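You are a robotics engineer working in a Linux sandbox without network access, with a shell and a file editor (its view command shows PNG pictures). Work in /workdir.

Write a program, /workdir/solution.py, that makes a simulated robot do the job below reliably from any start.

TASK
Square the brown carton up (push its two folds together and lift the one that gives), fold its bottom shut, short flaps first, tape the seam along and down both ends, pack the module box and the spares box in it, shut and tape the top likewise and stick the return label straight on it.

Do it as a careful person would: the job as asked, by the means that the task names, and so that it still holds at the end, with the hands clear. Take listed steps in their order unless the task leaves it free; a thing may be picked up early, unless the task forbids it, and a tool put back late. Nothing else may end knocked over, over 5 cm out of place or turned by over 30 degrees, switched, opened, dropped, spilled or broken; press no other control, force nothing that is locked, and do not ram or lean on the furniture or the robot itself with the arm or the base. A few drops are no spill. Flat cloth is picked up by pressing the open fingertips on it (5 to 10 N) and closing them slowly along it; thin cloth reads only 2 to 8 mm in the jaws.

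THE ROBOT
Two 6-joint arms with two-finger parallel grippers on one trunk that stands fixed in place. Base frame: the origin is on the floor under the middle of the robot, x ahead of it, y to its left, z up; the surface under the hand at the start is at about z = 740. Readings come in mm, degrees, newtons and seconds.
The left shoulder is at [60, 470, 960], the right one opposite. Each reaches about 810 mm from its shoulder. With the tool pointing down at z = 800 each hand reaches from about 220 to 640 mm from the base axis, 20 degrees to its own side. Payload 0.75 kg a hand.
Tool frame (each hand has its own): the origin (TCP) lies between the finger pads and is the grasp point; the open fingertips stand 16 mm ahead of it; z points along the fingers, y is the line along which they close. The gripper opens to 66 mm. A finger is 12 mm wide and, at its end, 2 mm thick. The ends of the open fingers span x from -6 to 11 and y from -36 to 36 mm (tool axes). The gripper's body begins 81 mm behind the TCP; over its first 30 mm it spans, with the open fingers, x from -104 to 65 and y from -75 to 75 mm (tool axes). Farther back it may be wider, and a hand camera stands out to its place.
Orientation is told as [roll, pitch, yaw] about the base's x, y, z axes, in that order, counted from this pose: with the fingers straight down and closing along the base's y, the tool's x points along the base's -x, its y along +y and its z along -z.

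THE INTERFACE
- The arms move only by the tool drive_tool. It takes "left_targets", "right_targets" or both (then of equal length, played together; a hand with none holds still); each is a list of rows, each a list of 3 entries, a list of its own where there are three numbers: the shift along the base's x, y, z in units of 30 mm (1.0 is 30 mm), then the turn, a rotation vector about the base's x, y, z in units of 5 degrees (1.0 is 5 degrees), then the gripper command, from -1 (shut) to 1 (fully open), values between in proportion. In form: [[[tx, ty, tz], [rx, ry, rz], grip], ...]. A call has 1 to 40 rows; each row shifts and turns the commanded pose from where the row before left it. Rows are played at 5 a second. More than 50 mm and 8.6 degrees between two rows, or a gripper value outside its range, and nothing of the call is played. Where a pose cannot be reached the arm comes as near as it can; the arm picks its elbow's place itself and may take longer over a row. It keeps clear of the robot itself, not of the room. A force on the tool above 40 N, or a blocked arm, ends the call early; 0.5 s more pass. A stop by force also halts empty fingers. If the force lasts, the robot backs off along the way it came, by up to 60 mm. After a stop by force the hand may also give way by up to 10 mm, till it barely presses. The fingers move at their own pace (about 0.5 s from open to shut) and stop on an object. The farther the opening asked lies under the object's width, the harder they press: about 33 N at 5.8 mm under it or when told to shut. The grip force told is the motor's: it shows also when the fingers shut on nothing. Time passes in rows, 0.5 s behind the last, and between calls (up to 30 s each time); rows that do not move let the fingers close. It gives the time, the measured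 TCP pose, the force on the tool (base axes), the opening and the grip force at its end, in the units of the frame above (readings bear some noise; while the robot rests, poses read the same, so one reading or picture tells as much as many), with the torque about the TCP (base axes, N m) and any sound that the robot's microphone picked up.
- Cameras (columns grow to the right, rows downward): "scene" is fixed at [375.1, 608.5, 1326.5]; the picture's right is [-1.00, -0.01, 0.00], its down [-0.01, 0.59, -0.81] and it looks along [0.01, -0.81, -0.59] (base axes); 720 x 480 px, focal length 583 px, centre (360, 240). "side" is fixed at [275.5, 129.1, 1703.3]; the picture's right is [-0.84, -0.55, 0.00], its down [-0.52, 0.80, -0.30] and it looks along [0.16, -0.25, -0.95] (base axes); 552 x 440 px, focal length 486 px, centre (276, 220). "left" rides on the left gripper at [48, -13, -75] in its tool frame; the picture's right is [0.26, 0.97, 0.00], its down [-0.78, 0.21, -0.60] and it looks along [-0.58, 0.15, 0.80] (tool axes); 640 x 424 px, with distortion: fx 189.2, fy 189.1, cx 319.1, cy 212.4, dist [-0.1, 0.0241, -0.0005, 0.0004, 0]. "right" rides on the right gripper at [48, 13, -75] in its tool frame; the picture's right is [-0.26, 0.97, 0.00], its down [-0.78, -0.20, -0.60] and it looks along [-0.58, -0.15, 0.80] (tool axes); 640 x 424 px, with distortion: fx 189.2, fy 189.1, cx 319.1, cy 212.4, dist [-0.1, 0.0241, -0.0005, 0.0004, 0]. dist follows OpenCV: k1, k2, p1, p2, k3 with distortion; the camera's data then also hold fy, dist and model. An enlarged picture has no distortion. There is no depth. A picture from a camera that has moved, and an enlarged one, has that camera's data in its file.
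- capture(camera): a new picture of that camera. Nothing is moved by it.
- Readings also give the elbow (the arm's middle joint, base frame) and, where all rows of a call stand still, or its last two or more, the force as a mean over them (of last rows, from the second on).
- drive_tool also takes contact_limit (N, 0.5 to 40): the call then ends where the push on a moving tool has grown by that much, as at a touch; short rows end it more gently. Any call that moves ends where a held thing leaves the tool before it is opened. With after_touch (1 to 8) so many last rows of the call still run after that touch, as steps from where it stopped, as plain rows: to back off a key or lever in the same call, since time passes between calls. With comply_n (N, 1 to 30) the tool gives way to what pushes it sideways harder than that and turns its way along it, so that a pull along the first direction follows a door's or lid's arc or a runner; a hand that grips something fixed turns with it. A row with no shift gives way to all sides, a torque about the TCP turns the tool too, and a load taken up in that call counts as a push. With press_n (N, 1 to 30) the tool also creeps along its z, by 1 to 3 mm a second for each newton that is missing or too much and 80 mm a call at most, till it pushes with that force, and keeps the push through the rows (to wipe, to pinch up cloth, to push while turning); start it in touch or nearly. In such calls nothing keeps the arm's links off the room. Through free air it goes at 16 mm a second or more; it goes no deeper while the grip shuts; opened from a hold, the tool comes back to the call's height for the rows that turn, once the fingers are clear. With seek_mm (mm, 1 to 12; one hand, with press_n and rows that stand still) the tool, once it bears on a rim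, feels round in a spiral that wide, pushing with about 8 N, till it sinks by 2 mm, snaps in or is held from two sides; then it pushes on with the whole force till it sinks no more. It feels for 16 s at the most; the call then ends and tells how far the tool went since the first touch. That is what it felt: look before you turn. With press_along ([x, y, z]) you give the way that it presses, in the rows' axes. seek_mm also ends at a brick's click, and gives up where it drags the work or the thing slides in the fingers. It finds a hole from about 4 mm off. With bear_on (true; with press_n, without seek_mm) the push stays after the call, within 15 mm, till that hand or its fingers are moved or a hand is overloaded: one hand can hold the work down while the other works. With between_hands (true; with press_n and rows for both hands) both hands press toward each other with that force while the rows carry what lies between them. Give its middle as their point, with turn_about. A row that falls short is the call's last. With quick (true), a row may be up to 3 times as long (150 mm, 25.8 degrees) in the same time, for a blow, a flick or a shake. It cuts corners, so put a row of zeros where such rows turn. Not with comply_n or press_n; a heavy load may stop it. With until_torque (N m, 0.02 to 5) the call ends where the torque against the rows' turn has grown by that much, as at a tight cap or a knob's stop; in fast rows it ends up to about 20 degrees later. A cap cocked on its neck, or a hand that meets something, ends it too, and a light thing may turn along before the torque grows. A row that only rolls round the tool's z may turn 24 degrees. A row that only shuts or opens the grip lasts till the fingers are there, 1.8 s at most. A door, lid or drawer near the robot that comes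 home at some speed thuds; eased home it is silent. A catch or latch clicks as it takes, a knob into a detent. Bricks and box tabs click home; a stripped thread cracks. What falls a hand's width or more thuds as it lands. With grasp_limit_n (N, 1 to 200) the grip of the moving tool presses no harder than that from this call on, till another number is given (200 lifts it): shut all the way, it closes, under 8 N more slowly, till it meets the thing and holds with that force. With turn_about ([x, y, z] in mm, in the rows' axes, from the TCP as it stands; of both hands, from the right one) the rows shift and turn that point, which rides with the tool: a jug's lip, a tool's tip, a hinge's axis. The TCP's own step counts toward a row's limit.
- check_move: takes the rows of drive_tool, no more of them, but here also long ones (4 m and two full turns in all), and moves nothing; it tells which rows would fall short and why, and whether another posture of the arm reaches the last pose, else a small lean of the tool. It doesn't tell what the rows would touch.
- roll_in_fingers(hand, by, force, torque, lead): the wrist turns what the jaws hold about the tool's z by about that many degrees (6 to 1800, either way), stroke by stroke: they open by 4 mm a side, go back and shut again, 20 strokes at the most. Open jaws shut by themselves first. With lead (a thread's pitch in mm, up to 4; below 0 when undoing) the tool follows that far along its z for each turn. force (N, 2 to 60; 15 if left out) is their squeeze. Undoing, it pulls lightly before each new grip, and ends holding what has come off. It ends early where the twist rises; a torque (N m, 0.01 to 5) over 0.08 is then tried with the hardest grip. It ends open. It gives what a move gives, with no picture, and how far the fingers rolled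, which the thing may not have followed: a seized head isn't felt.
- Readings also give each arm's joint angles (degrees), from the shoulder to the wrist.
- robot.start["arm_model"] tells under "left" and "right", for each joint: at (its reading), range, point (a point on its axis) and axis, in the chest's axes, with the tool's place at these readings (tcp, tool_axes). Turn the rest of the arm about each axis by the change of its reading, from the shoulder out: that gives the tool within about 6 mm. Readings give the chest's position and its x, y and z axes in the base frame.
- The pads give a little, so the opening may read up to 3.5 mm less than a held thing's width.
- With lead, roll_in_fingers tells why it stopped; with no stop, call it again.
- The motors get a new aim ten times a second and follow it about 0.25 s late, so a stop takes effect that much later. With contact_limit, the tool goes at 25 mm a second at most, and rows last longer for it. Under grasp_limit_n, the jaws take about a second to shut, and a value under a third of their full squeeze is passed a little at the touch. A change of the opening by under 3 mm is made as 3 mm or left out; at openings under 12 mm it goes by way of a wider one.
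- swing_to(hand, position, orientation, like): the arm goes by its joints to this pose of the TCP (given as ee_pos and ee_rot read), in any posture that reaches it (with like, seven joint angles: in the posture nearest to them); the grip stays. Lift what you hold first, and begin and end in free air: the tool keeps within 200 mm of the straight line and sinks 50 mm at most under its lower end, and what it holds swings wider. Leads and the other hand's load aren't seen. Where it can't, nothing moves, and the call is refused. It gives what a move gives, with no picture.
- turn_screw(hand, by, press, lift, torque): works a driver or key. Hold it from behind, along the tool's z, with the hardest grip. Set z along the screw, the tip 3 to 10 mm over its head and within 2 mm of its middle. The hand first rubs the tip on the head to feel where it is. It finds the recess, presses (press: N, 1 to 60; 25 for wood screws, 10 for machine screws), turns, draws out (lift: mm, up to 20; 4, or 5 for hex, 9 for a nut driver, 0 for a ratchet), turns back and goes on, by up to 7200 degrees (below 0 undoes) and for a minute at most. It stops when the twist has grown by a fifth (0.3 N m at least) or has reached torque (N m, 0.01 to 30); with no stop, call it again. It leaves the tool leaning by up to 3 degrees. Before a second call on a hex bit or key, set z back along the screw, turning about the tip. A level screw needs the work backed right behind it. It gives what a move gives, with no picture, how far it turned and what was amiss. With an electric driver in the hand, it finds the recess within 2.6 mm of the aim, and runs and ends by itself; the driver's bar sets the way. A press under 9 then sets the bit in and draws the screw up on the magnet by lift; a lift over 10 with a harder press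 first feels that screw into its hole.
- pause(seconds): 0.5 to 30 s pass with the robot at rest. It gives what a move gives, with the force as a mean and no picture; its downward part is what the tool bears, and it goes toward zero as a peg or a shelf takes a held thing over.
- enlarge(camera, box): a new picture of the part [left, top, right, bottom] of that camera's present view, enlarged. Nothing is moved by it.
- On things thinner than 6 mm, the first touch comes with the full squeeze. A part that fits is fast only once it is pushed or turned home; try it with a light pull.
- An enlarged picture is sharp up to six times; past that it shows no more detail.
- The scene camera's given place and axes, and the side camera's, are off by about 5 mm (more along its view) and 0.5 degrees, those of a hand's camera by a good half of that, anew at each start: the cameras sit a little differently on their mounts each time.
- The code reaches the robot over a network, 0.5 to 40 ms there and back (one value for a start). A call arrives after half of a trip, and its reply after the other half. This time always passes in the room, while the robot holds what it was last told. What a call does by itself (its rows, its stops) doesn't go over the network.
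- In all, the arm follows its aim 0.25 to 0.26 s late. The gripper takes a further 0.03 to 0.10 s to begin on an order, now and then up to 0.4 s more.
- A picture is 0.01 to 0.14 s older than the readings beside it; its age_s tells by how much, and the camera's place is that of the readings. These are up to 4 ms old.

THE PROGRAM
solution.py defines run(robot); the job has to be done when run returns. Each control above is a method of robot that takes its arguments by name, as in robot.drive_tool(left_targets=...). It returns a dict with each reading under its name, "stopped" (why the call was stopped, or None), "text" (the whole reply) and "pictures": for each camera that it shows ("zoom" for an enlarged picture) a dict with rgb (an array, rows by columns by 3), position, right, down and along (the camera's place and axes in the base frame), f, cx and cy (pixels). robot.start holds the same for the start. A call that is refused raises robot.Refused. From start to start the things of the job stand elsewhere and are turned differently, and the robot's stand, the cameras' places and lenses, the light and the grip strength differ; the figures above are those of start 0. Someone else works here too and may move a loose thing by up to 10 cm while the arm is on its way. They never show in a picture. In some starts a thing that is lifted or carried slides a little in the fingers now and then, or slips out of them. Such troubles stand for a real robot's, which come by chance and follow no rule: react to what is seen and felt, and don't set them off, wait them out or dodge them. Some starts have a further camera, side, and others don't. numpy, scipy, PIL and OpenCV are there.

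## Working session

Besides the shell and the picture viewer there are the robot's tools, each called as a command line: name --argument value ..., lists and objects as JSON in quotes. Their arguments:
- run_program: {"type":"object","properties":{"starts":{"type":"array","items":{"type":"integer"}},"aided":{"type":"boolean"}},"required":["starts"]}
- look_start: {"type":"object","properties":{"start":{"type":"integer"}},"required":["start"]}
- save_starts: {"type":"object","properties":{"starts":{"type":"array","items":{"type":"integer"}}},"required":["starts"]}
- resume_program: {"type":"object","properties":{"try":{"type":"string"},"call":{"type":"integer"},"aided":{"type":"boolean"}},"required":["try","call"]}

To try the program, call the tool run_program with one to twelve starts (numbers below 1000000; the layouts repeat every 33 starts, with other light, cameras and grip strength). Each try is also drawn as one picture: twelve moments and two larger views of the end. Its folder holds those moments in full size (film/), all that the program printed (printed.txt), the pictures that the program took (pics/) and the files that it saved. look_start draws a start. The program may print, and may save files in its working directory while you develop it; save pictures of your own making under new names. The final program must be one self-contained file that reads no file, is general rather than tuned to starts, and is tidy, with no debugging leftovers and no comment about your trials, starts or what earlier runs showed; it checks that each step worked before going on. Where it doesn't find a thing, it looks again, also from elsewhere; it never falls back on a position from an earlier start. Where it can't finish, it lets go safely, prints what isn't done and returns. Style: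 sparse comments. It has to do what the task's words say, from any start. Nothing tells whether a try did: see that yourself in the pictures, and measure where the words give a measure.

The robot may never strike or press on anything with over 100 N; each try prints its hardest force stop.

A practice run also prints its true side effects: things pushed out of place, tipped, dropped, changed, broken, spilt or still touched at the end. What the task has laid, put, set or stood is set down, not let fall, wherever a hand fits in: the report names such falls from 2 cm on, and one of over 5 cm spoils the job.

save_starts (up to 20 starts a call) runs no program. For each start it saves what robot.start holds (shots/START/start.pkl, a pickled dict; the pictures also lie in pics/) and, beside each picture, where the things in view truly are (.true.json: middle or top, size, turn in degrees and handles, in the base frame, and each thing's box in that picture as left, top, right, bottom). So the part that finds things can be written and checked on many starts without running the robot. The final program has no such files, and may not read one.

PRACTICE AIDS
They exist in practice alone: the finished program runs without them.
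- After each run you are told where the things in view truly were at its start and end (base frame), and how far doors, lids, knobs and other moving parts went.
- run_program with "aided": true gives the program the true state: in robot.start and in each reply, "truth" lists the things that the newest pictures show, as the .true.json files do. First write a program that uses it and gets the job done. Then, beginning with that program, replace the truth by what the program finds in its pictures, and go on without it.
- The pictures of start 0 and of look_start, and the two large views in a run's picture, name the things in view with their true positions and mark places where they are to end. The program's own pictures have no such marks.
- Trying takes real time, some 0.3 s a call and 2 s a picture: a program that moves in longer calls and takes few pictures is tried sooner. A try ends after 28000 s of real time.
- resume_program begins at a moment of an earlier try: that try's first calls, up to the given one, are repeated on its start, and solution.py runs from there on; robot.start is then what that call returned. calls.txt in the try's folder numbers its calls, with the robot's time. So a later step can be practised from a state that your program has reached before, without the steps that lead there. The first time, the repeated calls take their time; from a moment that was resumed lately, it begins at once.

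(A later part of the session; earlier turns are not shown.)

```bash
cd /workdir; cat src/job.py
```

```text
# ---------------------------------------------------------------- the job

SLACK = np.zeros(3)


def part(ways, i, j=None): return {h: way[i:j] for h, way in ways.items()}


class Job(Watcher):
    def __init__(self, robot):
        super().__init__(robot)
        self.label, self.held, self.hold, self.attempt = return_label(), None, None, 0
        self.pushes, self.shoved = 0, 0

    def grasp(self, h, thing, plan, width, idle=None, **limit):
        """Shut the fingers on a thing; the way that plan() gives comes down to the grasp in its third pose."""
        arm, way = self.arm[h], self.approach(thing, lambda: {h: plan()}, idle)[h]
        self.move(h, way[1], hold=1)
        self.settle(h, within=2)
        self.confirm(thing)
        self.move(h, way[2], step=8, hold=1)
        if norm(arm.miss()) > 7:
            raise Trouble(f'the fingers do not get down round the {thing.name}')
        self.move(h, grip=-1, rows=6, **limit)
        if abs(arm.width() - width) > 4:
            raise Trouble(f'the {thing.name} is not between the fingers')
        return way

    def lift(self, h, thing, way, weight):
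        self.held = h, thing, way[:3]
        self.away.append(thing)
        self.arm[h].bear(weight, at(inv(way[2]) @ thing.pose(), cloud(thing.local, 40)))
        self.move(h, way[1::-1], step=12, hold=1)

    def set_down(self, T):
        h, thing, _ = self.held
        arm = self.arm[h]
        self.move(h, up(T, 18), step=15)
        arm.bear()
        self.move(h, T, step=5, hold=1)
        if not arm.gripping() or arm.miss()[2] > 12:
            raise Trouble(f'the {thing.name} does not come down in its place')
        self.move(h, grip=min(1, arm.width() / 33 - 0.15), rows=4, grasp_limit_n=200)
        self.held = None
        self.away.remove(thing)
        self.move(h, up(T, 60), step=15)

    def put_back(self):
        h, _, way = self.held
        self.enter(**{h: way, other(h): [HOME[other(h)]]})
        self.set_down(way[2])

    def carry(self, h, thing, Q, target=None):
        """Bring a box to the pose Q, which rides with the thing `target` if there is one."""
        def plan():
            found = plan_carry(h, thing, Q, self.room(thing))
            if not found:
                raise Trouble(f'the {thing.name} is out of reach')
            return found

        self.move(h, grip=1)
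        way = self.grasp(h, thing, plan, thing.size[1] - 1, other(h), grasp_limit_n=18)
        self.lift(h, thing, way, 1.5)
        grip = inv(way[2]) @ thing.pose()
        Q = way[5] @ grip
        self.move(h, way[3:5], step=20, hold=1)
        if target:
            Q = inv(target.pose()) @ Q
            self.locate(target, self.looks())
            Q = target.pose() @ Q
        T = Q @ inv(self.in_hand(h, thing, grip, other(h)))
        self.move(h, up(T, max(way[4][2, 3] - T[2, 3], 30)))
        self.settle(h, within=2)
        self.set_down(T)
        thing.x = A([*Q[:2, 3], yaw_of(Q)])
        self.move(h, up(T, max(way[4][2, 3] - T[2, 3], 60)))

    def park(self, thing, keep_out, wanted=None):
        h, Q = plan_parking(thing, self.room(thing), keep_out, self.front, wanted)
        self.carry(h, thing, Q)
        self.find(thing)

    def clear_away(self, clouds, later=()):
        """Set the boxes aside that lie in the way of these clouds of points."""
        zone = Room(footprint(*clouds), [])
        for thing in self.boxes:
            if thing not in self.away and zone(at(thing.pose(), cloud(thing.local, 10))).min() < 12:
                self.park(thing, footprint(*clouds, *later))

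    def drag(self, x):
        high = 140 * sd(self.wall_angle() - 1.5)
        self.go(gl=-1, gr=-1)
        ways = self.approach(self.carton, lambda: dragging(self.carton.pose(), place(x), self.room(self.carton), high))
        self.go(**{h: up(way[1], 14) for h, way in ways.items()}, step=15)
        self.go(**part(ways, 1, 2), step=6)
        self.go(fl=-5 * EZ, fr=-5 * EZ, rows=2, hold=1)
        ways = {h: [up(T, self.arm[h].miss()[2]) for T in way[1:-1]] for h, way in ways.items()}
        self.go(**part(ways, 0, 1), **{'f' + h[0]: 2.5 * unit(tip(way[-1]) - tip(way[-2])) - 5 * EZ for h, way in ways.items()}, rows=2)
        self.go(**part(ways, 1), step=12, hold=1)
        self.go(**{h: up(arm.pose(), 60 + high) for h, arm in self.arm.items()}, fl=SLACK, fr=SLACK)
        self.carton = flat_carton(x)
        self.review()

    def make_room(self):
        for slack in (0, 2, 4, 6, 8):
            room, flat = self.room(self.carton, *self.boxes), flat_carton(self.carton.x[:3])
            plan = plan_squaring(flat, self.boxes, room, self.front, self.station, slack)
            if plan:
                x, clouds = plan
                tube = Tube('inverted', self.station, 90, [90] * 4)
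                self.clear_away(clouds, flip_clouds(tube, *plan_flip(tube, room, self.front)))
                if (x == flat.x).all():
                    return
                self.drag(x)
        raise Trouble('there is no room to square the carton up')

    def wall_angle(self): return 1.5 if self.carton.state == 'flat' else self.carton.x[3]

    def square_up(self):
        if self.wall_angle() > 78 - self.attempt:
            return
        if self.wall_angle() < 15 or spare(squaring(self.carton.pose())) < 2:
            self.make_room()
        carton, planned, a = self.carton, self.carton.x, self.wall_angle()
        self.go(gl=-1, gr=-1)
        self.approach(carton, lambda: squaring(carton.pose()))
        if norm(carton.x[:3] - planned[:3]) > 25:
            raise Trouble('the carton has moved')
        L, R = self.touch_folds(a)
        self.lift_fold(L, R, self.push_folds(R, a))
        self.carton = Tube('lying', carton.x, 85)
        self.review()
        if self.wall_angle() <= 77 - self.attempt:
            raise Trouble('the walls do not stand square')

    def touch_folds(self, a):
        """Set a fingertip against each fold; returns the carton's pose as each hand feels it."""
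        C = self.carton.pose()
        self.go(left=at_left_fold(C, -110, 28), right=at_right_fold(C, 254, 22))
        self.settle(*HANDS)
        self.confirm(self.carton)
        self.go(left=at_left_fold(C, -109, 5), right=at_right_fold(C, 254, 5), step=4, hold=1)
        L = up(C, self.feel('left') - BENCH - 1.5)
        self.go(left=at_left_fold(L, -109, 1), fl=-8 * EZ)
        R = up(C, self.feel('right') - BENCH + (0, 1.5, -1)[self.pushes % 3]) @ tf([-8, 0, 0])
        self.go(right=[tf(d * C[:3, 0]) @ lifting(R, a) for d in (16, 11)], step=4 + a / 4, hold=1)
        self.settle('right', within=0.8)
        self.go(right=lifting(R, a), step=4, hold=1)
        self.pushes += 1
        return L, R

    def push_folds(self, R, a):
        """Raise the right fold a little and push till it gives; returns the angle of the walls then."""
        def span(): return norm(tip(self.left.pose()) - tip(self.right.pose()))

        ex, b = R[:3, 0], min(a + 22, 90)
        self.go(fl=7 * ex - 8 * EZ, fr=10 * closing(R, a), rows=6, hold=1)
        before = span()
        self.go(right=arc(R, a, b), fr=10 * closing(R, b), step=5, hold=1)
        for force in (14, 18, 22, 26):
            if span() > before - 5:
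                self.go(fl=0.75 * force * ex - 8 * EZ, fr=force * closing(R, b), rows=3, hold=1)
        if span() > before - 5:
            self.go(right=lifting(R, a), fl=SLACK, fr=SLACK, step=8)
            raise Trouble('the folds do not give')
        return b

    def lift_fold(self, L, R, a):
        """From the upright on, the left hand is in the way, and the right one holds the carton by pressing down."""
        ex, b = R[:3, 0], min(a + 15, 92)
        self.go(right=arc(R, a, b), fr=11 * closing(R, b), fl=7 * ex - 8 * EZ, step=8)
        self.go(right=arc(R, b, 95), fr=9 * closing(R, 95), fl=6 * ex - 8 * EZ, step=10, hold=1)
        self.go(fr=-6 * ex - 18 * EZ, rows=3, hold=1)
        self.go(left=squaring(L)['left'][3:], fl=SLACK)
        self.go(right=arc(R, 95, OVERBEND), fr=-16 * EZ, step=8, hold=2)
        for force in (20, 24, 28):
            if tip(self.right.pose())[2] > at(R, right_fold(OVERBEND))[2] + 4:
                self.go(fr=-force * EZ, rows=2, hold=2)
        self.go(right=arc(R, OVERBEND, 115), fr=SLACK, step=10)
        self.go(right=arc(up(R, 2), 115, 88), step=10)
        self.go(right=up(self.right.goal, 12), step=4)
        self.go(right=tf(50 * ex + 60 * EZ) @ self.right.goal)

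    def stand(self):
        tube, arm = self.carton, self.right
        if tube.state == 'lying':
            self.clear_away([tube_cloud(tube, standing(tube, self.station)[1])])
            self.go(gr=1)
            way = self.approach(tube, lambda: {'right': standing(tube, self.station)[0]}, 'left')['right']
            self.go(right=way[1], step=15)
            self.settle('right')
            self.confirm(tube)
            self.go(right=way[2:4], step=12, hold=1)
            self.pinch('right')
            arm.bear(1.1, at(inv(way[3]), [tube.middle()[:3, 3]]))
            self.go(right=way[4:-2], step=15, hold=1)
            arm.bear()
            self.go(right=way[-2], step=5, hold=1)
            self.go(gr=-0.3, rows=4)
            self.go(right=way[-1], step=15)
            self.carton = Tube('inverted', landing(self.station), tube.x[3])
            self.find(self.carton)
        self.slide()

    def measure(self):
        if not self.locate(self.carton, self.looks()) and not self.attempt:
            raise Trouble('the carton is not where it should be')
        return self.carton.rim()

    def fold_short_flaps(self):
        """The right hand stays on both of them."""
        tube = self.carton

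        def ways():
            U = tube.rim()
            return {'left': [up(short_left(U, -15), 70), short_left(U, -15), short_left(U, 105)],
                    'right': [up(short_right(U, -12), 50), short_right(U, -12), on_both_short(U)]}

        self.go(gl=-0.33, gr=1)
        way = self.approach(tube, ways)
        self.confirm(tube)
        self.go(**part(way, 1, 2))
        U = tube.rim()
        ex = U[:3, 0]
        self.go(left=short_left(U, 0), right=short_right(U, 0), step=8)
        self.go(left=short_left(U, 15), right=short_right(U, 15), fl=4 * ex, fr=-4 * ex, step=5)
        self.go(left=[short_left(U, a) for a in range(30, 106, 15)], right=[short_right(U, a) for a in range(30, 106, 15)],
                fl=-5 * EZ, fr=-4 * EZ, step=10)
        self.go(right=on_both_short(U), step=6, hold=1)
        self.go(left=[short_left(U, 60), up(short_left(U, -15), 45)], fl=SLACK, fr=-10 * EZ, hold=1)
        tube.x[[3, 5, 7]] = 89, 100, 100
        if not self.locate(tube, self.looks()) or tube.x[3] < 80:
            tube.x[[3, 5, 7]] = 70, 0, 0
            raise Trouble('the short flaps have not gone in')

    def take_long_flap(self):
        """A twist bends the left flap over the short ones without pushing the carton away, and frees the right hand."""
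        tube = self.carton
        U = tube.rim()
        way = creasing(U, min(tube.x[6], 57))
        self.enter(U[2, 3] + 20, left=way)
        self.go(gl=0.1 if tube.x[6] < 35 else -0.15, rows=2)
        self.go(left=way[1], step=15, hold=1)
        self.pinch('left')
        self.go(left=way[2:8], fl=-5 * EZ, turn=4, hold=1)
        if self.right.push.any():
            self.go(right=up(self.right.goal, 110), fr=SLACK, step=15)
        self.go(left=way[8:], turn=4, hold=1)
        tube.x[5:] = 90, 57, 90

    def fold_long_flap(self, h):
        """The push is straight down, unless the other hand holds the carton."""
        tube, side, press = self.carton, -SIGN[h], self.arm[other(h)].push

        def on(a): return long_flap(tube.rim(), h, side, a)

        a = min(tube.x[5 + side], 75)
        self.move(h, grip=-1)
        self.enter(tube.rim()[2, 3] + 20, **{h: [back(on(a - 15), 65), on(a - 15), on(90)]})
        inward, a = -side * self.measure()[:3, 1] * press.any(), min(tube.x[5 + side], 75)
        self.move(h, on(a - 15))
        self.move(h, on(a), step=8)
        for b in (b for b in (-10, 15, 35, 52, 72, 90) if b > a + 5):
            force = min(1 + (b - a) / 4, 5 + b / 10) if b < 90 else 18
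            self.move(h, on(b), push=force * (cd(b) * inward - sd(b) * EZ), step=6, hold=b // 90,
                      **{'f' + other(h)[0]: press - 0.7 * force * cd(b) * inward})
            if b > 70 and self.arm[h].miss()[2] > 8:
                raise Trouble('a long flap does not go down')
        if self.arm[h].miss()[2] < -9:
            raise Trouble('the hand has slipped off a long flap')
        tube.x[5 + side] = 90

    def fold_long_flaps(self):
        """The left hand stays on both of them."""
        tube = self.carton
        self.fold_long_flap('right')
        if self.left.gripping():
            self.go(fl=SLACK)
            self.unpinch('left', grip=-0.35)
            self.go(left=up(self.left.goal, 45))
            tube.x[6] = 40
        self.fold_long_flap('left')
        U = tube.rim()
        one = self.left.goal
        self.go(left=up(one, 7), fl=SLACK, step=4)
        for share in (0.33, 0.67, 1):
            self.go(left=up(blend(one, on_both_long(U), share), 7), gl=2 * share - 1, step=8)
        self.go(left=on_both_long(U), fl=-14 * EZ, step=3, hold=1)
        self.go(right=up(self.right.goal, 100), fr=SLACK)
        tube.x[3:] = 90
        self.stand_by('right', tube)
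        self.carton = self.likeliest(self.looks(), [tube, *variants(tube)]) or tube
        if min(self.carton.x[[4, 6]]) < 75 or self.left.miss()[2] > 10:
            raise Trouble('a long flap stands open')

    def shove_gun(self, d):
        self.go(gr=0.5)
        way = self.grasp('right', self.gun, lambda: shoving_gun(self.gun.pose(), d), 21)
        self.go(right=way[3], step=8, hold=1)
        self.gun.x, self.shoved = self.gun.x + [d, 0, 0], self.shoved + d
        self.go(gr=0.5, rows=4)
        self.go(right=way[4], step=15)

    def take_gun(self):
        """A gun that lies too near the trunk is slid outward first."""
        def within_reach(d): return ease('right', reaching_gun(tf([d, 0, 0]) @ self.gun.pose()))[0] > 4

        if self.gun.x[0] < 430 and not within_reach(0):
            self.shove_gun(next((d for d in range(15, 120, 5) if within_reach(d - 8)), 30))
        self.go(gr=0.5)
        self.lift('right', self.gun, self.grasp('right', self.gun, lambda: reaching_gun(self.gun.pose()), 21), 4.5)

    def return_gun(self):
        if self.shoved > 30:
            self.shove_gun(-self.shoved)

    def tape(self):
        """Roll the tape up one end, along the seam and down the other end; tells whether it was heard to run so."""
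        U = self.carton.rim()
        grip = self.in_hand('right', self.gun, inv(gun_grip()))

        def T(*p): return rolling(U, *p) @ inv(grip)
        def aside(z): return U @ tool([-70, 55, z], -50, 45)

        self.enter(right=[T(*p) for p in TAPE_PASS])
        grip = self.in_hand('right', self.gun, grip, 'left', 'scene')
        if self.gun.match < 0.5 and self.attempt < 2:
            raise Trouble('the tape gun has turned in the fingers')
        ex, self.right.point = U[:3, 0], at(grip, ROLLER + [0, 0, 29])
        self.go(right=T(132, -37, 35))
        self.settle('right')
        self.go(right=T(115, -37, 35), step=5)
        self.listen()
        self.go(fr=-6 * ex, fl=4 * ex - 14 * EZ, rows=4, hold=1)
        self.go(right=T(115, -4, 35), step=6)
        self.go(right=T(114, 22, 30), fr=SLACK, fl=-14 * EZ, step=4)
        near = self.listen()
        self.go(right=[T(92, 22, 22), T(90, 12, 20)], step=6)
        self.go(fr=-7 * EZ, rows=3, hold=1)
        self.go(right=T(25, 12, 10), fr=-2 * ex - 7 * EZ, step=8, hold=1)
        self.go(left=up(self.left.goal, 30), fl=SLACK, step=10)
        self.go(left=aside(35), gl=0)
        self.go(left=aside(3.5), step=8)
        self.go(fl=-16 * EZ, rows=3, hold=1)
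        self.go(right=[T(-50, 12, -20), T(-90, 12, -44)], step=8, hold=1)
        self.go(right=[T(-112, 15, -50), T(-124, 3, -55), T(-124, -14, -58)], fr=SLACK, fl=-3 * ex - 16 * EZ, step=5, hold=1)
        along = self.listen()
        self.go(right=T(-115, -14, -58), fr=6 * ex, rows=4, hold=1)
        self.go(right=T(-115, -45, -58), step=5, hold=1)
        self.go(right=T(-140, -45, -58), fr=SLACK, step=8)
        far = self.listen()
        self.right.point = TIP
        self.go(right=[T(-140, 50, -25), T(0, 70, 0)])
        return all('rip' in sound for sound in (near, along, far)) and ('snap' not in along or self.carton.taped)

    def seal(self):
        if max(self.carton.x[[4, 6]]) < 75:
            self.slide()
            if self.carton.x[3] < 80:
                self.bend(132, 0)
                self.slide()
            if max(self.carton.x[[4, 6]]) < 41:
                self.fold_short_flaps()
            self.take_long_flap()
        self.fold_long_flaps()
        self.take_gun()
        whole = self.tape()
        self.go(left=up(self.left.goal, 15), fl=SLACK, step=5)
        self.go(left=back(up(self.left.goal, 15), 70))
        self.put_back()
        self.review()
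        if min(self.carton.x[[4, 6]]) < 78:
            raise Trouble('the tape does not hold the flaps')
        self.carton = Tube(self.carton.state, self.carton.x, 90, [90] * 4, taped=True)
        if not whole:
            raise Trouble('the tape has not run from end to end')

    def turn_over(self):
        tube = self.carton
        if tube.state == 'upright':
            return
        x, sense = plan_flip(tube, self.room(tube, *self.boxes), self.front)
        self.clear_away(flip_clouds(tube, x, sense))
        self.go(gl=1, gr=1)
        ways = self.approach(tube, lambda: flipping(tube.x, x, sense)[0])
        path = flipping(tube.x, x, sense)[1]

        def squeeze(i, force=7): return {'f' + h[0]: -SIGN[h] * force * path[i][:3, :3] @ DIAGONAL for h in HANDS}

        self.go(**part(ways, 1, 2))
        self.settle(*HANDS)
        self.confirm(tube)
        self.go(**part(ways, 2, 3), step=6)
        self.go(**squeeze(0), rows=4, hold=1)
        self.go(**part(ways, 3, 5), step=15)
        self.go(**part(ways, 5, 14), **squeeze(11))
        self.go(**part(ways, 14, -3), **squeeze(-1), hold=1)
        self.go(**part(ways, -3, -2), step=6, hold=1)
        self.carton = Tube('upright', x)
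        self.go(**squeeze(0, 0), rows=3)
        self.go(**part(ways, -2, -1), step=10)
        self.go(**part(ways, -1))
        self.find(self.carton)

    def pinch(self, *hands):
        self.go(**{'g' + h[0]: -1 for h in hands}, rows=4)
        if not all(1 < self.arm[h].width() < 6 for h in hands):
            raise Trouble('the card is not between the fingers')

    def unpinch(self, *hands, grip=0.1):
        self.go(**{'g' + h[0]: grip for h in hands}, rows=3)
        self.go(**{h: back(self.arm[h].goal, 60) for h in hands})

    def slide(self):
        """Draw the open carton to the station, if it is not there."""
        tube = self.carton
        for _ in range(3):
            tube.face(self.station[2])
            wide = max(tube.x[[4, 6]]) < 35
            shift, turn = (32, 12) if not wide else (12, 6) if self.attempt else (20, 9)
            if norm(tube.x[:2] - self.station[:2]) < shift and abs(tube.x[2] - self.station[2]) < turn:
                return
            self.clear_away([tube_cloud(tube, [tube.middle(), tube.middle([*self.station, 90])])])
            h = max(HANDS, key=lambda h: min(spare(sliding(tube, self.station, h)), 10) + (h == 'right') * (3 if wide else -3))
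            self.move(h, grip=0.2 if wide else -0.1)
            way = self.approach(tube, lambda: sliding(tube, self.station, h), other(h))[h]
            self.move(h, way[1], step=15, hold=1)
            self.pinch(h)
            self.move(h, way[2:], step=20, hold=1)
            tube.x[:3] = self.station
            self.unpinch(h, grip=0.1 if wide else -0.35)
            self.find(tube)
        raise Trouble('the carton does not come along')

    def bend(self, walls, flaps):
        """Bend the walls or the long flaps to these angles, and let them spring back."""
        tube = self.carton
        self.go(gl=0.2, gr=0.2)
        ways = self.approach(tube, lambda: bending(tube, walls, flaps))
        self.go(**part(ways, 1, 2), step=15, hold=1)
        self.pinch(*HANDS)
        self.go(**part(ways, 2), hold=1)
        self.go(**{h: way[-2:-5:-1] for h, way in ways.items()})
        tube.x[[3, 4, 6]] = min(walls, 90), 0.45 * flaps, 0.45 * flaps
        self.unpinch(*HANDS)
        self.find(tube)

    def open_up(self):
        self.slide()
        self.bend(90, -60)
        self.slide()

    def pack(self, thing):
        tube = self.carton
        Q = up(tube.pose(), 7 + sum(t.size[2] for t in self.boxes if t in self.away))

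        def plan(P=None, margin=0): return plan_carry('right', thing, Q, self.room(thing), P, margin)

        self.find(thing)
        if (np.abs(at(inv(Q), thing.pose()[:3, 3]))[:2] > [100, 70]).any():
            if not plan(margin=min(3 * self.attempt, 6)):
                self.park(thing, 0 * self.unknown, plan)
            self.carry('right', thing, Q, tube)
        self.away.append(thing)

    def peel(self):
        feeder = self.feeder
        self.find(feeder)
        hold = label_hold(up(feeder.pose(), 75), label_place(self.carton.rim()))
        self.go(gl=-0.2)
        way = self.approach(feeder, lambda: {'left': peeling(up(feeder.pose(), 75), hold)}, 'right')['left']
        self.go(left=way[1])
        self.settle('left')
        self.confirm(feeder)
        self.go(left=way[2], step=8, hold=1)
        self.go(gl=-1, rows=4)
        self.go(left=way[3], step=4, hold=1)
        self.go(left=way[4], step=6, hold=1)
        self.go(left=way[5], step=15, hold=1)
        paper = at(feeder.pose(), np.insert(border(0, (50, 84)), 2, 75, axis=1))[None]
        if np.median([(v.shows(paper) @ colours('white', 'grey')).mean() for v in self.looks()]) > 0.7:
            raise Trouble('the label has stayed on the feeder')
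        self.hold = hold

    def pat(self, Q, *places):
        self.go(gr=0.1)
        self.enter(Q[2, 3], right=[over_label(Q, places[0], 60), over_label(Q, places[-1], 0)])
        for y in places:
            self.go(right=over_label(Q, y, 15), step=15)
            self.go(right=over_label(Q, y, 3), step=6)
            self.go(fr=-6 * EZ, rows=2, hold=1)
            self.go(right=up(self.right.goal, 12), fr=SLACK)

    def lay_label(self):
        tube, hold, grip = self.carton, self.hold, label_grip(self.hold)
        self.left.bear(0, at(grip, cloud(self.label.local, 30)))
        way = self.approach(tube, lambda: {'left': laying(label_place(tube.rim()), hold)}, 'right')['left']
        self.left.bear()
        Q = label_place(tube.rim())
        self.go(left=up(way[1], 14))
        slip = grip @ inv(self.in_hand('left', self.label, grip, 'right', 'scene'))
        self.go(left=up(way[1], 14) @ slip)
        self.settle('left')
        self.go(left=[T @ slip for T in way[1:]], step=4, hold=1)
        self.pat(Q, 40, 15)
        self.hold = None
        self.go(left=on_label(Q, -35, 14, hold, 62) @ slip, gl=-0.6, rows=4)
        self.go(left=on_label(Q, -70, 14, hold, 62) @ slip, step=5, hold=1)
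        self.go(left=on_label(Q, -120, 80, hold, 62))

    def stick(self):
        tube = self.carton
        if self.hold:
            self.lay_label()
        Q = label_place(tube.rim())
        self.pat(Q, -10, -30, -44)
        self.go(right=over_label(Q, -44, 90))
        self.find(tube)
        label = return_label(Q[2, 3] + 0.5 - BENCH, [*Q[:2, 3], yaw_of(Q)])
        if not self.locate(label, self.looks(), 80):
            raise Trouble('the label is not to be seen on the carton')
        if abs(wrap(label.x[2] - tube.x[2], 90)) > 6:
            print('Not done: the label is not straight')

    def let_go(self):
        """Release what is pinched, draw the hands back, and put back what has been taken up."""
        keep = self.held[0] if self.held else 'left' if self.hold else None
        pressing = [h for h, arm in self.arm.items() if arm.goal[2, 2] < -0.6 and not arm.gripping()]
        for h, arm in self.arm.items():
            arm.relax()
            arm.point = TIP
            if h != keep or self.held and not arm.gripping():
                arm.bear()
            if h != keep and arm.gripping():
                self.move(h, grip=min(1, arm.width() / 33 - 0.3), rows=3, grasp_limit_n=200)
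        for h, arm in self.arm.items():
            with suppress(Trouble):
                away = EZ if h in pressing else np.maximum(-arm.goal[:3, 2], [-1, -1, 0.5])
                self.move(h, tf(50 * away) @ arm.goal, step=12, hold=1)
        if self.held and self.arm[keep].gripping():
            self.put_back()
        elif self.held:
            self.move(keep, grip=1, grasp_limit_n=200)
            self.away.remove(self.held[1])
            self.held = None

    def steps(self):
        return [('finding the things', self.survey), ('squaring the carton up', self.square_up), ('standing it on end', self.stand),
                ('shutting and taping its bottom', self.seal), ('turning it over', self.turn_over), ('spreading its flaps', self.open_up),
                *((f'packing the {thing.name}', lambda thing=thing: self.pack(thing)) for thing in self.boxes),
                ('shutting and taping its top', self.seal), ('peeling the label off', self.peel), ('sticking it on', self.stick),
                ('putting the tape gun back', self.return_gun)]


def run(robot):
    job = Job(robot)
    steps = job.steps()
    for i, (what, step) in enumerate(steps):
        for job.attempt in range(6):
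            try:
                if job.attempt:
                    job.let_go()
                if job.attempt and i:
                    job.review()
                step()
                break
            except Trouble as why:
                print(f'Trouble with {what}: {why}')
        else:
            with suppress(Trouble):
                job.let_go()
            print('Not done:', ', '.join(what for what, _ in steps[i:]))
            return
```

```bash
cd /workdir; cat src/ways.py src/plan.py
```

```text
# ---------------------------------------------------------------- the ways of the hands

def bearing(h, p): return np.degrees(np.arctan2(*(A(p)[:2] - SHOULDER[h][:2])[::-1]))
def spare(ways): return min(ease(h, way)[0] for h, way in ways.items())


def easiest(h, ways, enough=12, room=None, avoid=None):
    """The first way with enough to spare in the joints, and to the room and the points to avoid; or else the best."""
    best = -999, None
    for way in ways:
        score = ease(h, way)[0]
        if room and score > best[0]:
            score = min(score, room(hand_cloud(way)).min() - 5)
        if avoid is not None and score > max(best[0], 0):
            score = min(score, gap(avoid, swept(h, way)) / 4)
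        best = max(best, (score, way), key=lambda pair: pair[0])
        if best[0] > enough:
            break
    return best[1]


def dragging(C0, C1, room, high=0):
    """Two fingertips press the carton flat and slide it from C0 to C1."""
    path, ways = [blend(C0, C1, s) for s in np.linspace(0, 1, 7)], {}
    for h, points in (('left', ([-45, -20, 12], [-45, 35, 12], [-82, -95, 11])), ('right', ([175, 0, 13], [175, 70, 12]))):
        tools = [tool(p, bearing(h, at(path[3], p)) - yaw_of(path[3]) + aside, tilt)
                 for p in points for aside in (0, 25, -25) for tilt in (15, 30, 42)]
        ways[h] = easiest(h, ([up(C0 @ T, 70 + high)] + [C @ T for C in path] + [up(C1 @ T, 60 + high)] for T in tools), 24, room)
    return ways


OVERBEND = 135  # folded card springs back, so the walls are taken well past square


def at_left_fold(C, x, z, tilt=45): return C @ tool([x, -25, z], 0, tilt, 90)
def at_right_fold(C, x, z, tilt=26): return C @ tool([x, -25, z], 180, tilt, -90)
def right_fold(a): return A([100 + 140 * cd(a), 0, 3.5 + 140 * sd(a)])
def closing(C, a): return C[:3, :3] @ unit([-100, 0, 3.5] - right_fold(a))


def lifting(C, a):
    """The fingertips in the groove of the right fold, with the walls at the angle a."""
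    x, _, z = right_fold(a) + 2 * A([cd(a / 2), 0, sd(a / 2)])
    return at_right_fold(C, x, z, np.interp(a, [0, 40, 80, 120], [26, 50, 50, 35]))


def arc(C, a0, a1): return [lifting(C, a) for a in np.linspace(a0, a1, int(abs(a1 - a0) / 5) + 2)[1:]]


def squaring(C):
    left = (-120, 90), (-110, 0), (-100, 0), (-115, 8), (-125, 40, 40), (-210, 190, 30)
    return {'left': [at_left_fold(C, *p) for p in left],
            'right': [at_right_fold(C, 262, 90), at_right_fold(C, 250, 0), *(lifting(C, a) for a in (0, 40, 80, 120, OVERBEND))]}


def landing(station):
    """Where the tube is stood: at the station, or nearer if its far wall would be out of reach there."""
    far = norm((at(place(station), [0, 72, 0]) - SHOULDER['right'])[:2])
    return station - np.interp(far, [543, 598], [0, 1]) * A([70, 0, 44])


def standing(tube, station):
    """The right hand pinches the upper wall of the lying tube and stands the tube on end; also the tube's poses."""
    M, E, a = tube.middle(), up(place(landing(station)), 120), tube.x[3]
    tipped = M @ tf([0, -73, -120], rx(-8)) @ tf([0, 73, 120])
    path = [up(blend(tipped, E, s), np.interp(s, [0, 0.3, 0.7, 1], [20, 55, 45, 15])) for s in np.linspace(0, 1, 11)] + [E]

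    def pinch(depth, askew=0):
        return tf([70 * cd(a), 70 * sd(a) + 1.75, 120], rx(-askew)) @ tf([0, askew, 16 - depth], DOWN)

    way = [up(M @ pinch(-20, 18), 60), M @ pinch(-12, 18), M @ pinch(50, 18)] + [T @ pinch(88) for T in [tipped, *path, up(E, 105)]]
    return easiest('right', ([T @ tf(R=rz(roll)) for T in way] for roll in (0, 180))), path


def lookouts(h, p):
    """Poses from which that hand's camera sees p, from its own side."""
    return ([eye(p, far, bearing(h, p) + SIGN[h] * aside, tilt)]
            for far in (330, 400, 470) for tilt in (40, 50, 30, 60) for aside in (0, 15, -15, 30, -30))


DIAGONAL = unit([89.4, -59.4, 0])


def fork(M, h, tilt, out=0.0):
    """Open fingers astride one of the two upright edges on the carton's DIAGONAL."""
    head = 45 + 90 * SIGN[h]
    return M @ tool(SIGN[h] * A([103.5, -73.5, 0]) + (33 - out - 6 * abs(cd(tilt))) * rz(head)[:, 0], head, tilt, 180)


def flipping(x0, x1, sense):
    """Both hands turn the carton over about its diagonal, from the place x0 to x1; also the carton's poses."""
    swerve = wrap(x1[2] - x0[2] + 67.2, 180)

    def pose(s, z):
        x = A(x0[:2]) + s * (A(x1[:2]) - x0[:2])
        return tf([*x, BENCH + z], rz(x0[2] + s * swerve) @ rv(sense * 180 * s * DIAGONAL)), 90 - 35 * cd(180 * s)

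    over = [pose(s, np.interp(s, [0, 0.15, 0.7, 1], [167, 220, 220, 160])) for s in np.linspace(0, 1, 19)]
    path = [pose(0, 97), pose(0, 147), *over, pose(1, 90), pose(1, 70)]
    first, last = path[0][0], path[-1][0]
    return {h: [up(fork(first, h, 55, 45), 60), fork(first, h, 55, 35)] + [fork(M, h, tilt) for M, tilt in path]
            + [fork(last, h, 125, 35), up(fork(last, h, 125, 35), 100)] for h in HANDS}, [M for M, _ in path]


def on_flap(U, side, a, x, tilt=0, roll=0, r=45):
    """Fingers astride a long flap that is folded in by a."""
    return U @ tf([0, 71.75 * side, 0], rx(side * a)) @ tool([x, 0, r], 0, tilt, roll)


def creasing(U, a):
    """The left hand pinches its long flap by the end, clear of the other one, and bends it in from the angle a."""
    def way(tilt, end):
        angles = *np.linspace(a, max(a, 42), 7), *np.linspace(max(a, 42), end, 4)[1:]
        poses = [on_flap(U, 1, b, -78, tilt, 0, 39) for b in angles]
        return [up(back(poses[0], 60), 10), *poses]

    return easiest('left', (way(*grip) for grip in ((64, 56), (70, 57), (58, 53), (48, 47))), 8)


def sliding(tube, station, h):
    """That hand takes a long flap, from above or by its end if the flaps lean in, and draws the carton to the station."""
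    U, V = tube.rim(), tube.rim([*station, 90])
    path = [U] + [up(blend(U, V, s), 3) for s in np.linspace(0, 1, 7)] + [V]
    x, tilts = (0, (0, -15, 15, -30, 30)) if max(tube.x[[4, 6]]) < 35 else (78, (-62, -50, -70))
    grips = (on_flap(np.eye(4), side, tube.x[5 + side], SIGN[h] * x, SIGN[h] * tilt, roll)
             for side in (-SIGN[h], SIGN[h]) for tilt in tilts for roll in (0, 180))
    return {h: easiest(h, ([back(U @ G, 60)] + [T @ G for T in path] for G in grips))}


def bending(tube, walls, flaps):
    """Each hand pinches a long flap; they bring the walls and these flaps to the given angles."""
    def way(side, *grip):
        angles = np.linspace(tube.x[[3, 5 + side]], [walls, flaps], 7)
        poses = [on_flap(tube.rim() @ tf(70 * side * A([cd(a), sd(a) - 1, 0])), side, b, *grip) for a, b in angles]
        return [back(poses[0], 60), *poses]

    left = easiest('left', (way(1, x, tilt, 0, 52) for x, tilt in ((-50, 35), (-50, 45), (-40, 25))), 8)
    return {'left': left, 'right': easiest('right', (way(-1, 25, tilt, roll) for tilt in (-15, -30, -22) for roll in (0, 180)), 8)}


def over_flap(a, r):
    """How far inward and up from its crease a fingertip lies on a flap that is folded in by a."""
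    return r * sd(a) - 3.5 * cd(a), r * cd(a) + 3.5 * sd(a)


def short_left(U, a):
    """The fingers are a little open, so that a pad bears on the flap; their backs would slip."""
    i, z = over_flap(a, np.interp(a, [60, 105], [55, 38]))
    return U @ tool([i - 103.75, -32, z - 4], 0, np.interp(a, [0, 90], [36, 48]), 90) @ tf([0, -11, 0])


def short_right(U, a):
    i, z = over_flap(a, 55)
    return U @ tf([68.75 - i, -3, z + 12], axes(-EZ, -EX))


def on_both_short(U): return U @ tf([0, -10, -4], axes(-EZ, -EX))
def on_both_long(U): return U @ tool([-55, 0, 5], 0, 40)


def long_flap(U, h, side, a):
    i, z = over_flap(a, np.interp(a, [20, 90], [57, 45]))
    y = side * (71.75 + np.interp(a, [-30, 0, 30], [18, 7, 2]) - i)
    return U @ (tool([-60, y, z], -30, 45) if h == 'left' else tool([10, y, z], 150, 25, 180))


def carrying(thing, P, Q, high, turn, tilt):
    """Take a box at P from above and set it down at Q."""
    G = tf(R=rz(turn)) @ tool([-15 + 1.3 * tilt, 0, thing.size[2] - 16], 0, tilt)
    return [up(P @ G, 75), up(P @ G, 28), P @ G, up(P @ G, BENCH + high - P[2, 3]), up(Q @ G, BENCH + high - Q[2, 3]), Q @ G]


TAPE_PASS = (150, 0, 25), (116, -45, 35), (116, 14, 30), (0, 14, 0), (-112, 14, -45), (-116, -60, -58), (-140, -60, -30), (-140, 50, -25)


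def gun_grip(askew=0, pitch=43, roll=180):
    """At the usual pitch the handle's end bears on the palm, so that the gun cannot swing down."""
    return tf([-44, -17, 26], rz(askew) @ ry(-pitch) @ rz(roll) @ DOWN)


def reaching_gun(G):
    grips = [G @ gun_grip(askew) for askew in (0, 3, -3, 6, -6)]
    return easiest('right', ([up(T, 55) @ tf(R=ry(pitch)), up(T, 28), T] for pitch in (8, 0) for T in grips), 4.5)


def shoving_gun(G, d):
    """Fingers from above slide the gun outward by d."""
    grips = (G @ gun_grip(0, pitch, roll) for pitch in (0, 8, -8) for roll in (180, 0))
    return easiest('right', ([up(T, 55), up(T, 28), T, tf([d, 0, 0]) @ T, tf([d, 0, 60]) @ T] for T in grips), 8)


def rolling(U, x, z, lean):
    """The gun's pose with its roller at x, z in the plane of the seam."""
    R = rz(180) @ ry(-lean) @ np.column_stack([-EZ, -EX, EY])
    return U @ tf([x, 0, z], R) @ tf(-ROLLER - [0, 0, 29])


def on_label(P, y, z, hold, tilt=68): return P @ tool([0, y, z], 90 + hold[0], tilt, hold[1])
def over_label(Q, y, z): return Q @ tool([0, y, z], -90, 25)
def label_place(U): return U @ tf([0, -33, 1.75], rz(-90))


def label_grip(hold):
    """The label's pose in the tool's frame; it droops from the fingertips."""
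    return inv(on_label(np.eye(4), 0, 0, hold, 90)) @ tf(R=rx(-10)) @ tf([0, 35, 0])


def peeling(P, hold):
    return [on_label(P, y, z, hold) for y, z in ((-100, 60), (-70, 8), (-35, 0), (-36, 12), (-45, 50), (-100, 110))]


def laying(Q, hold):
    """The label's far edge is set down first, and the label is lowered about it."""
    way = [on_label(Q, 50 - 85 * cd(a), 85 * sd(a) + 1, hold, 62 + a / 5) for a in (30, 25, 20, 15, 10, 6)]
    return [up(way[0], 52), *way]


def label_hold(P, Q):
    """How the left hand best takes the label from P to Q: how far askew, and which finger on top."""
    def score(hold):
        (a, flipped), (b, still) = ease('left', peeling(P, hold)), ease('left', laying(Q, hold))
        return min(a, b, 8) + 4 * (flipped == still)

    return max([(askew, roll) for askew in (0, -10, 10, -20, 20) for roll in (90, -90)], key=score)

# ---------------------------------------------------------------- planning

def footprint(*clouds, below=55):
    """A map of what these clouds of points sweep, low over the bench."""
    out = np.zeros(GRID.shape[:2], np.float32)
    for P in clouds:
        P = P[P[:, 2] < BENCH + below, :2]
        if len(P):
            cv2.fillConvexPoly(out, cv2.convexHull(np.rint((P - GRID[0, 0]) / CELL).astype(np.int32)[:, ::-1].copy()), below)
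    return out


def places(xs, ys, yaws): return np.stack(np.meshgrid(xs, ys, yaws), -1).reshape(-1, 3).astype(float)


def spread_out(X, P):
    """The points P of a thing's own frame, at each of the places X."""
    c, s = cd(X[:, 2:]), sd(X[:, 2:])
    return np.dstack([X[:, :1] + c * P[:, 0] - s * P[:, 1], X[:, 1:2] + s * P[:, 0] + c * P[:, 1], 0 * c + P[:, 2] + BENCH])


def low(P, below):
    """The lowest of these points in each square centimetre."""
    P = P[np.argsort(P[:, 2])]
    P = P[P[:, 2] < below]
    return P[np.unique((P[:, :2] / 10).round(), axis=0, return_index=True)[1]]


def tube_cloud(tube, path):
    P = at(inv(tube.middle()), cloud(tube.faces(tube.x), 30))
    return np.vstack([at(M, P) for M in path])


def plan_station(room, front):
    """Where the carton is to stand while it is shut and packed."""
    X = places([np.clip(front + 170, 380, 430)], np.arange(-170, -85, 8), [-46])
    clear = room(spread_out(X, cloud(block([0, 0, 10], [207, 147, 1]), 10))).min(1)
    return X[clear.clip(0, 25).argmax()]


def plan_squaring(flat, boxes, room, front, station, slack=0):
    """Where to square the carton up, and the clouds of points that this sweeps."""
    C0, slab, core = flat.pose(), cloud(flat.local, 15), cloud(block([69.5, 0, 6], [315, 218, 1]), 15)
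    tubes = [Tube('lying', [0, 0, 0], a) for a in (22, 45, 90, 115, OVERBEND)]
    walls = np.vstack([cloud(t.faces(t.x), 20) - BENCH * EZ for t in tubes])
    parts = [low(hand_cloud(way), 130) for way in squaring(np.eye(4)).values()] + [low(np.vstack([slab, walls]), 130)]
    X = np.vstack([flat.x, places(np.arange(300, 481, 10), np.arange(-220, 161, 10), np.arange(-110, -49, 5))])
    edge = np.minimum(spread_out(X, A([[-110, 0, 0], [255, 0, 0]]))[..., 0].min(1) - 30, X[:, 0] + 70 * cd(X[:, 2]) - 95)
    X = X[(edge > front - slack) & (spread_out(X, low(walls[walls[:, 2] > 25], 95))[..., 0].min(1) > TRUNK[0] + 2 - slack / 2)]
    clear = A([room(P).min() for x in np.array_split(X, 40) for P in spread_out(x, np.vstack(parts))])
    X, clear = X[clear >= 10 - slack], clear[clear >= 10 - slack]
    cost = norm(X[:, :2] - flat.x[:2]) + 2 * np.abs(X[:, 2] - flat.x[2])
    cost += (80 + 30 * slack) * (cost > 0) - 14 * clear.clip(0, 25)
    for thing in boxes:
        P = np.vstack(parts)
        cost += 150 * (Room(0 * GRID[..., 0], [thing])(spread_out(X, P[P[:, 2] < 55])).min(1) < 15)
    touching = room(at(C0, core)) == 0
    for x in X[np.argsort(cost)]:
        C, tube = place(x), Tube('lying', x, 80)
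        stages = [blend(C0, C, s) for s in np.linspace(0, 1, 9)]
        if (room(A([at(T, core) for T in stages])) == 0)[:, ~touching].any() or spare(squaring(C)) < 8 - slack:
            continue
        way, path = standing(tube, station)
        carried = tube_cloud(tube, path)
        if min(ease('right', way)[0] - 8, room(carried).min() - 10, room(hand_cloud(way, 66)).min() - 10) < -slack:
            continue
        ways = {} if (x == flat.x).all() else dragging(C0, C, room)
        if all(ease(h, way)[0] > 3 and room(hand_cloud(way)).min() >= 5 for h, way in ways.items()):
            return x, [*map(hand_cloud, ways.values()), np.vstack([at(T, slab) for T in stages]), carried] + [at(C, P) for P in parts]


def plan_flip(tube, room, front):
    """Where to land the carton when it is turned over, and which way round to turn it."""
    best = -999, None
    shape = at(inv(up(tube.pose(), 97)), cloud(tube.faces(tube.x), 30))
    X = places(np.arange(max(340, front + 120), 461, 20), tube.x[1] + np.arange(10, 111, 20), tube.x[2] - 67 + A([-24, -12, 0, 12, 24]))
    for x in X[np.argsort(norm(X - tube.x[:3] - [-10, 40, -67]))]:
        for sense in (1, -1):
            ways, path = flipping(tube.x, x, sense)
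            clear = min(room(np.vstack([at(M, shape) for M in path[-8:]])).min(),
                        *(room(hand_cloud(way[-5:], 66)).min() for way in ways.values()))
            if clear - 10 > best[0]:
                best = max(best, (min(spare(ways), clear - 10), (x, sense)), key=lambda pair: pair[0])
        if best[0] > 7:
            break
    if best[0] < 1:
        raise Trouble('there is no room to turn the carton over')
    return best[1]


def flip_clouds(tube, x, sense):
    ways, path = flipping(tube.x, x, sense)
    shape = at(inv(up(tube.pose(), 97)), cloud(tube.faces(tube.x), 30))
    landed = Tube('upright', x)
    return [np.vstack([at(M, shape) for M in path] + [cloud(landed.faces(landed.x), 30)])] + [hand_cloud(way, 66) for way in ways.values()]


def plan_carry(h, thing, Q, room, P=None, margin=0):
    """A way on which that hand brings the box from P to Q, or None."""
    P, shape = thing.pose() if P is None else P, cloud(thing.local, 20)
    for high in (75, 115, 205, 290):
        if room(A([at(tf([*T[:2, 3], BENCH + high], T[:3, :3]), shape) for T in dense([P, Q], 20)])).min() > 15:
            break
    ends = sorted((Q @ tf(R=rz(about)) for about in (0, 180)), key=lambda T: norm(turn_between(P, T)))
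    best = 3 + margin, None
    for way in (carrying(thing, P, end, high, turn, tilt) for tilt in (0, 10, 20, 30) for end in ends for turn in (0, 180)):
        score = ease(h, way)[0]
        if score > best[0]:
            best = max(best, (min(score, room(hand_cloud(way[:3], 66)).min() - 1), way), key=lambda pair: pair[0])
        if best[0] > 8 + margin:
            break
    return best[1]


def plan_parking(thing, room, keep_out, front, wanted=None):
    """A hand and a free place for the box; `wanted` is a further test of that place."""
    shape = np.vstack([cloud(thing.local, 15), cloud(block([0, 0, 20], [30, 90, 10]), 15)])
    X = places(np.arange(front + 30, 600, 15), np.arange(-120, 451, 15), np.arange(0, 180, 22.5))
    P = spread_out(X, low(shape, 50))
    clear = np.minimum(room(P).min(1), Room(keep_out, [])(P).min(1))
    on_bench = spread_out(X, thing.local.reshape(-1, 3))[..., 0].min(1) > front - 10
    far = norm(X[:, :2] - SHOULDER['right'][:2])
    cost = (far.clip(540) if wanted else 0.3 * norm(X[:, :2] - thing.x[:2]) + 100 * (far > 575)) - 4 * clear + 2 * (280 - X[:, 0]).clip(0)
    order = np.argsort(cost)
    X = X[order[((clear >= 15) & on_bench & (norm(X[:, :2] - SHOULDER['left'][:2]) < 660))[order]]]
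    for margin in (8, 4, 0):
        for Q in map(place, X[:150]):
            for h in HANDS if not wanted or wanted(Q, margin) else ():
                found = plan_carry(h, thing, Q, room, margin=margin)
                if found and room(hand_cloud(found[4:], 66)).min() >= 10:
                    return h, Q
    raise Trouble(f'there is no place for the {thing.name}')
```

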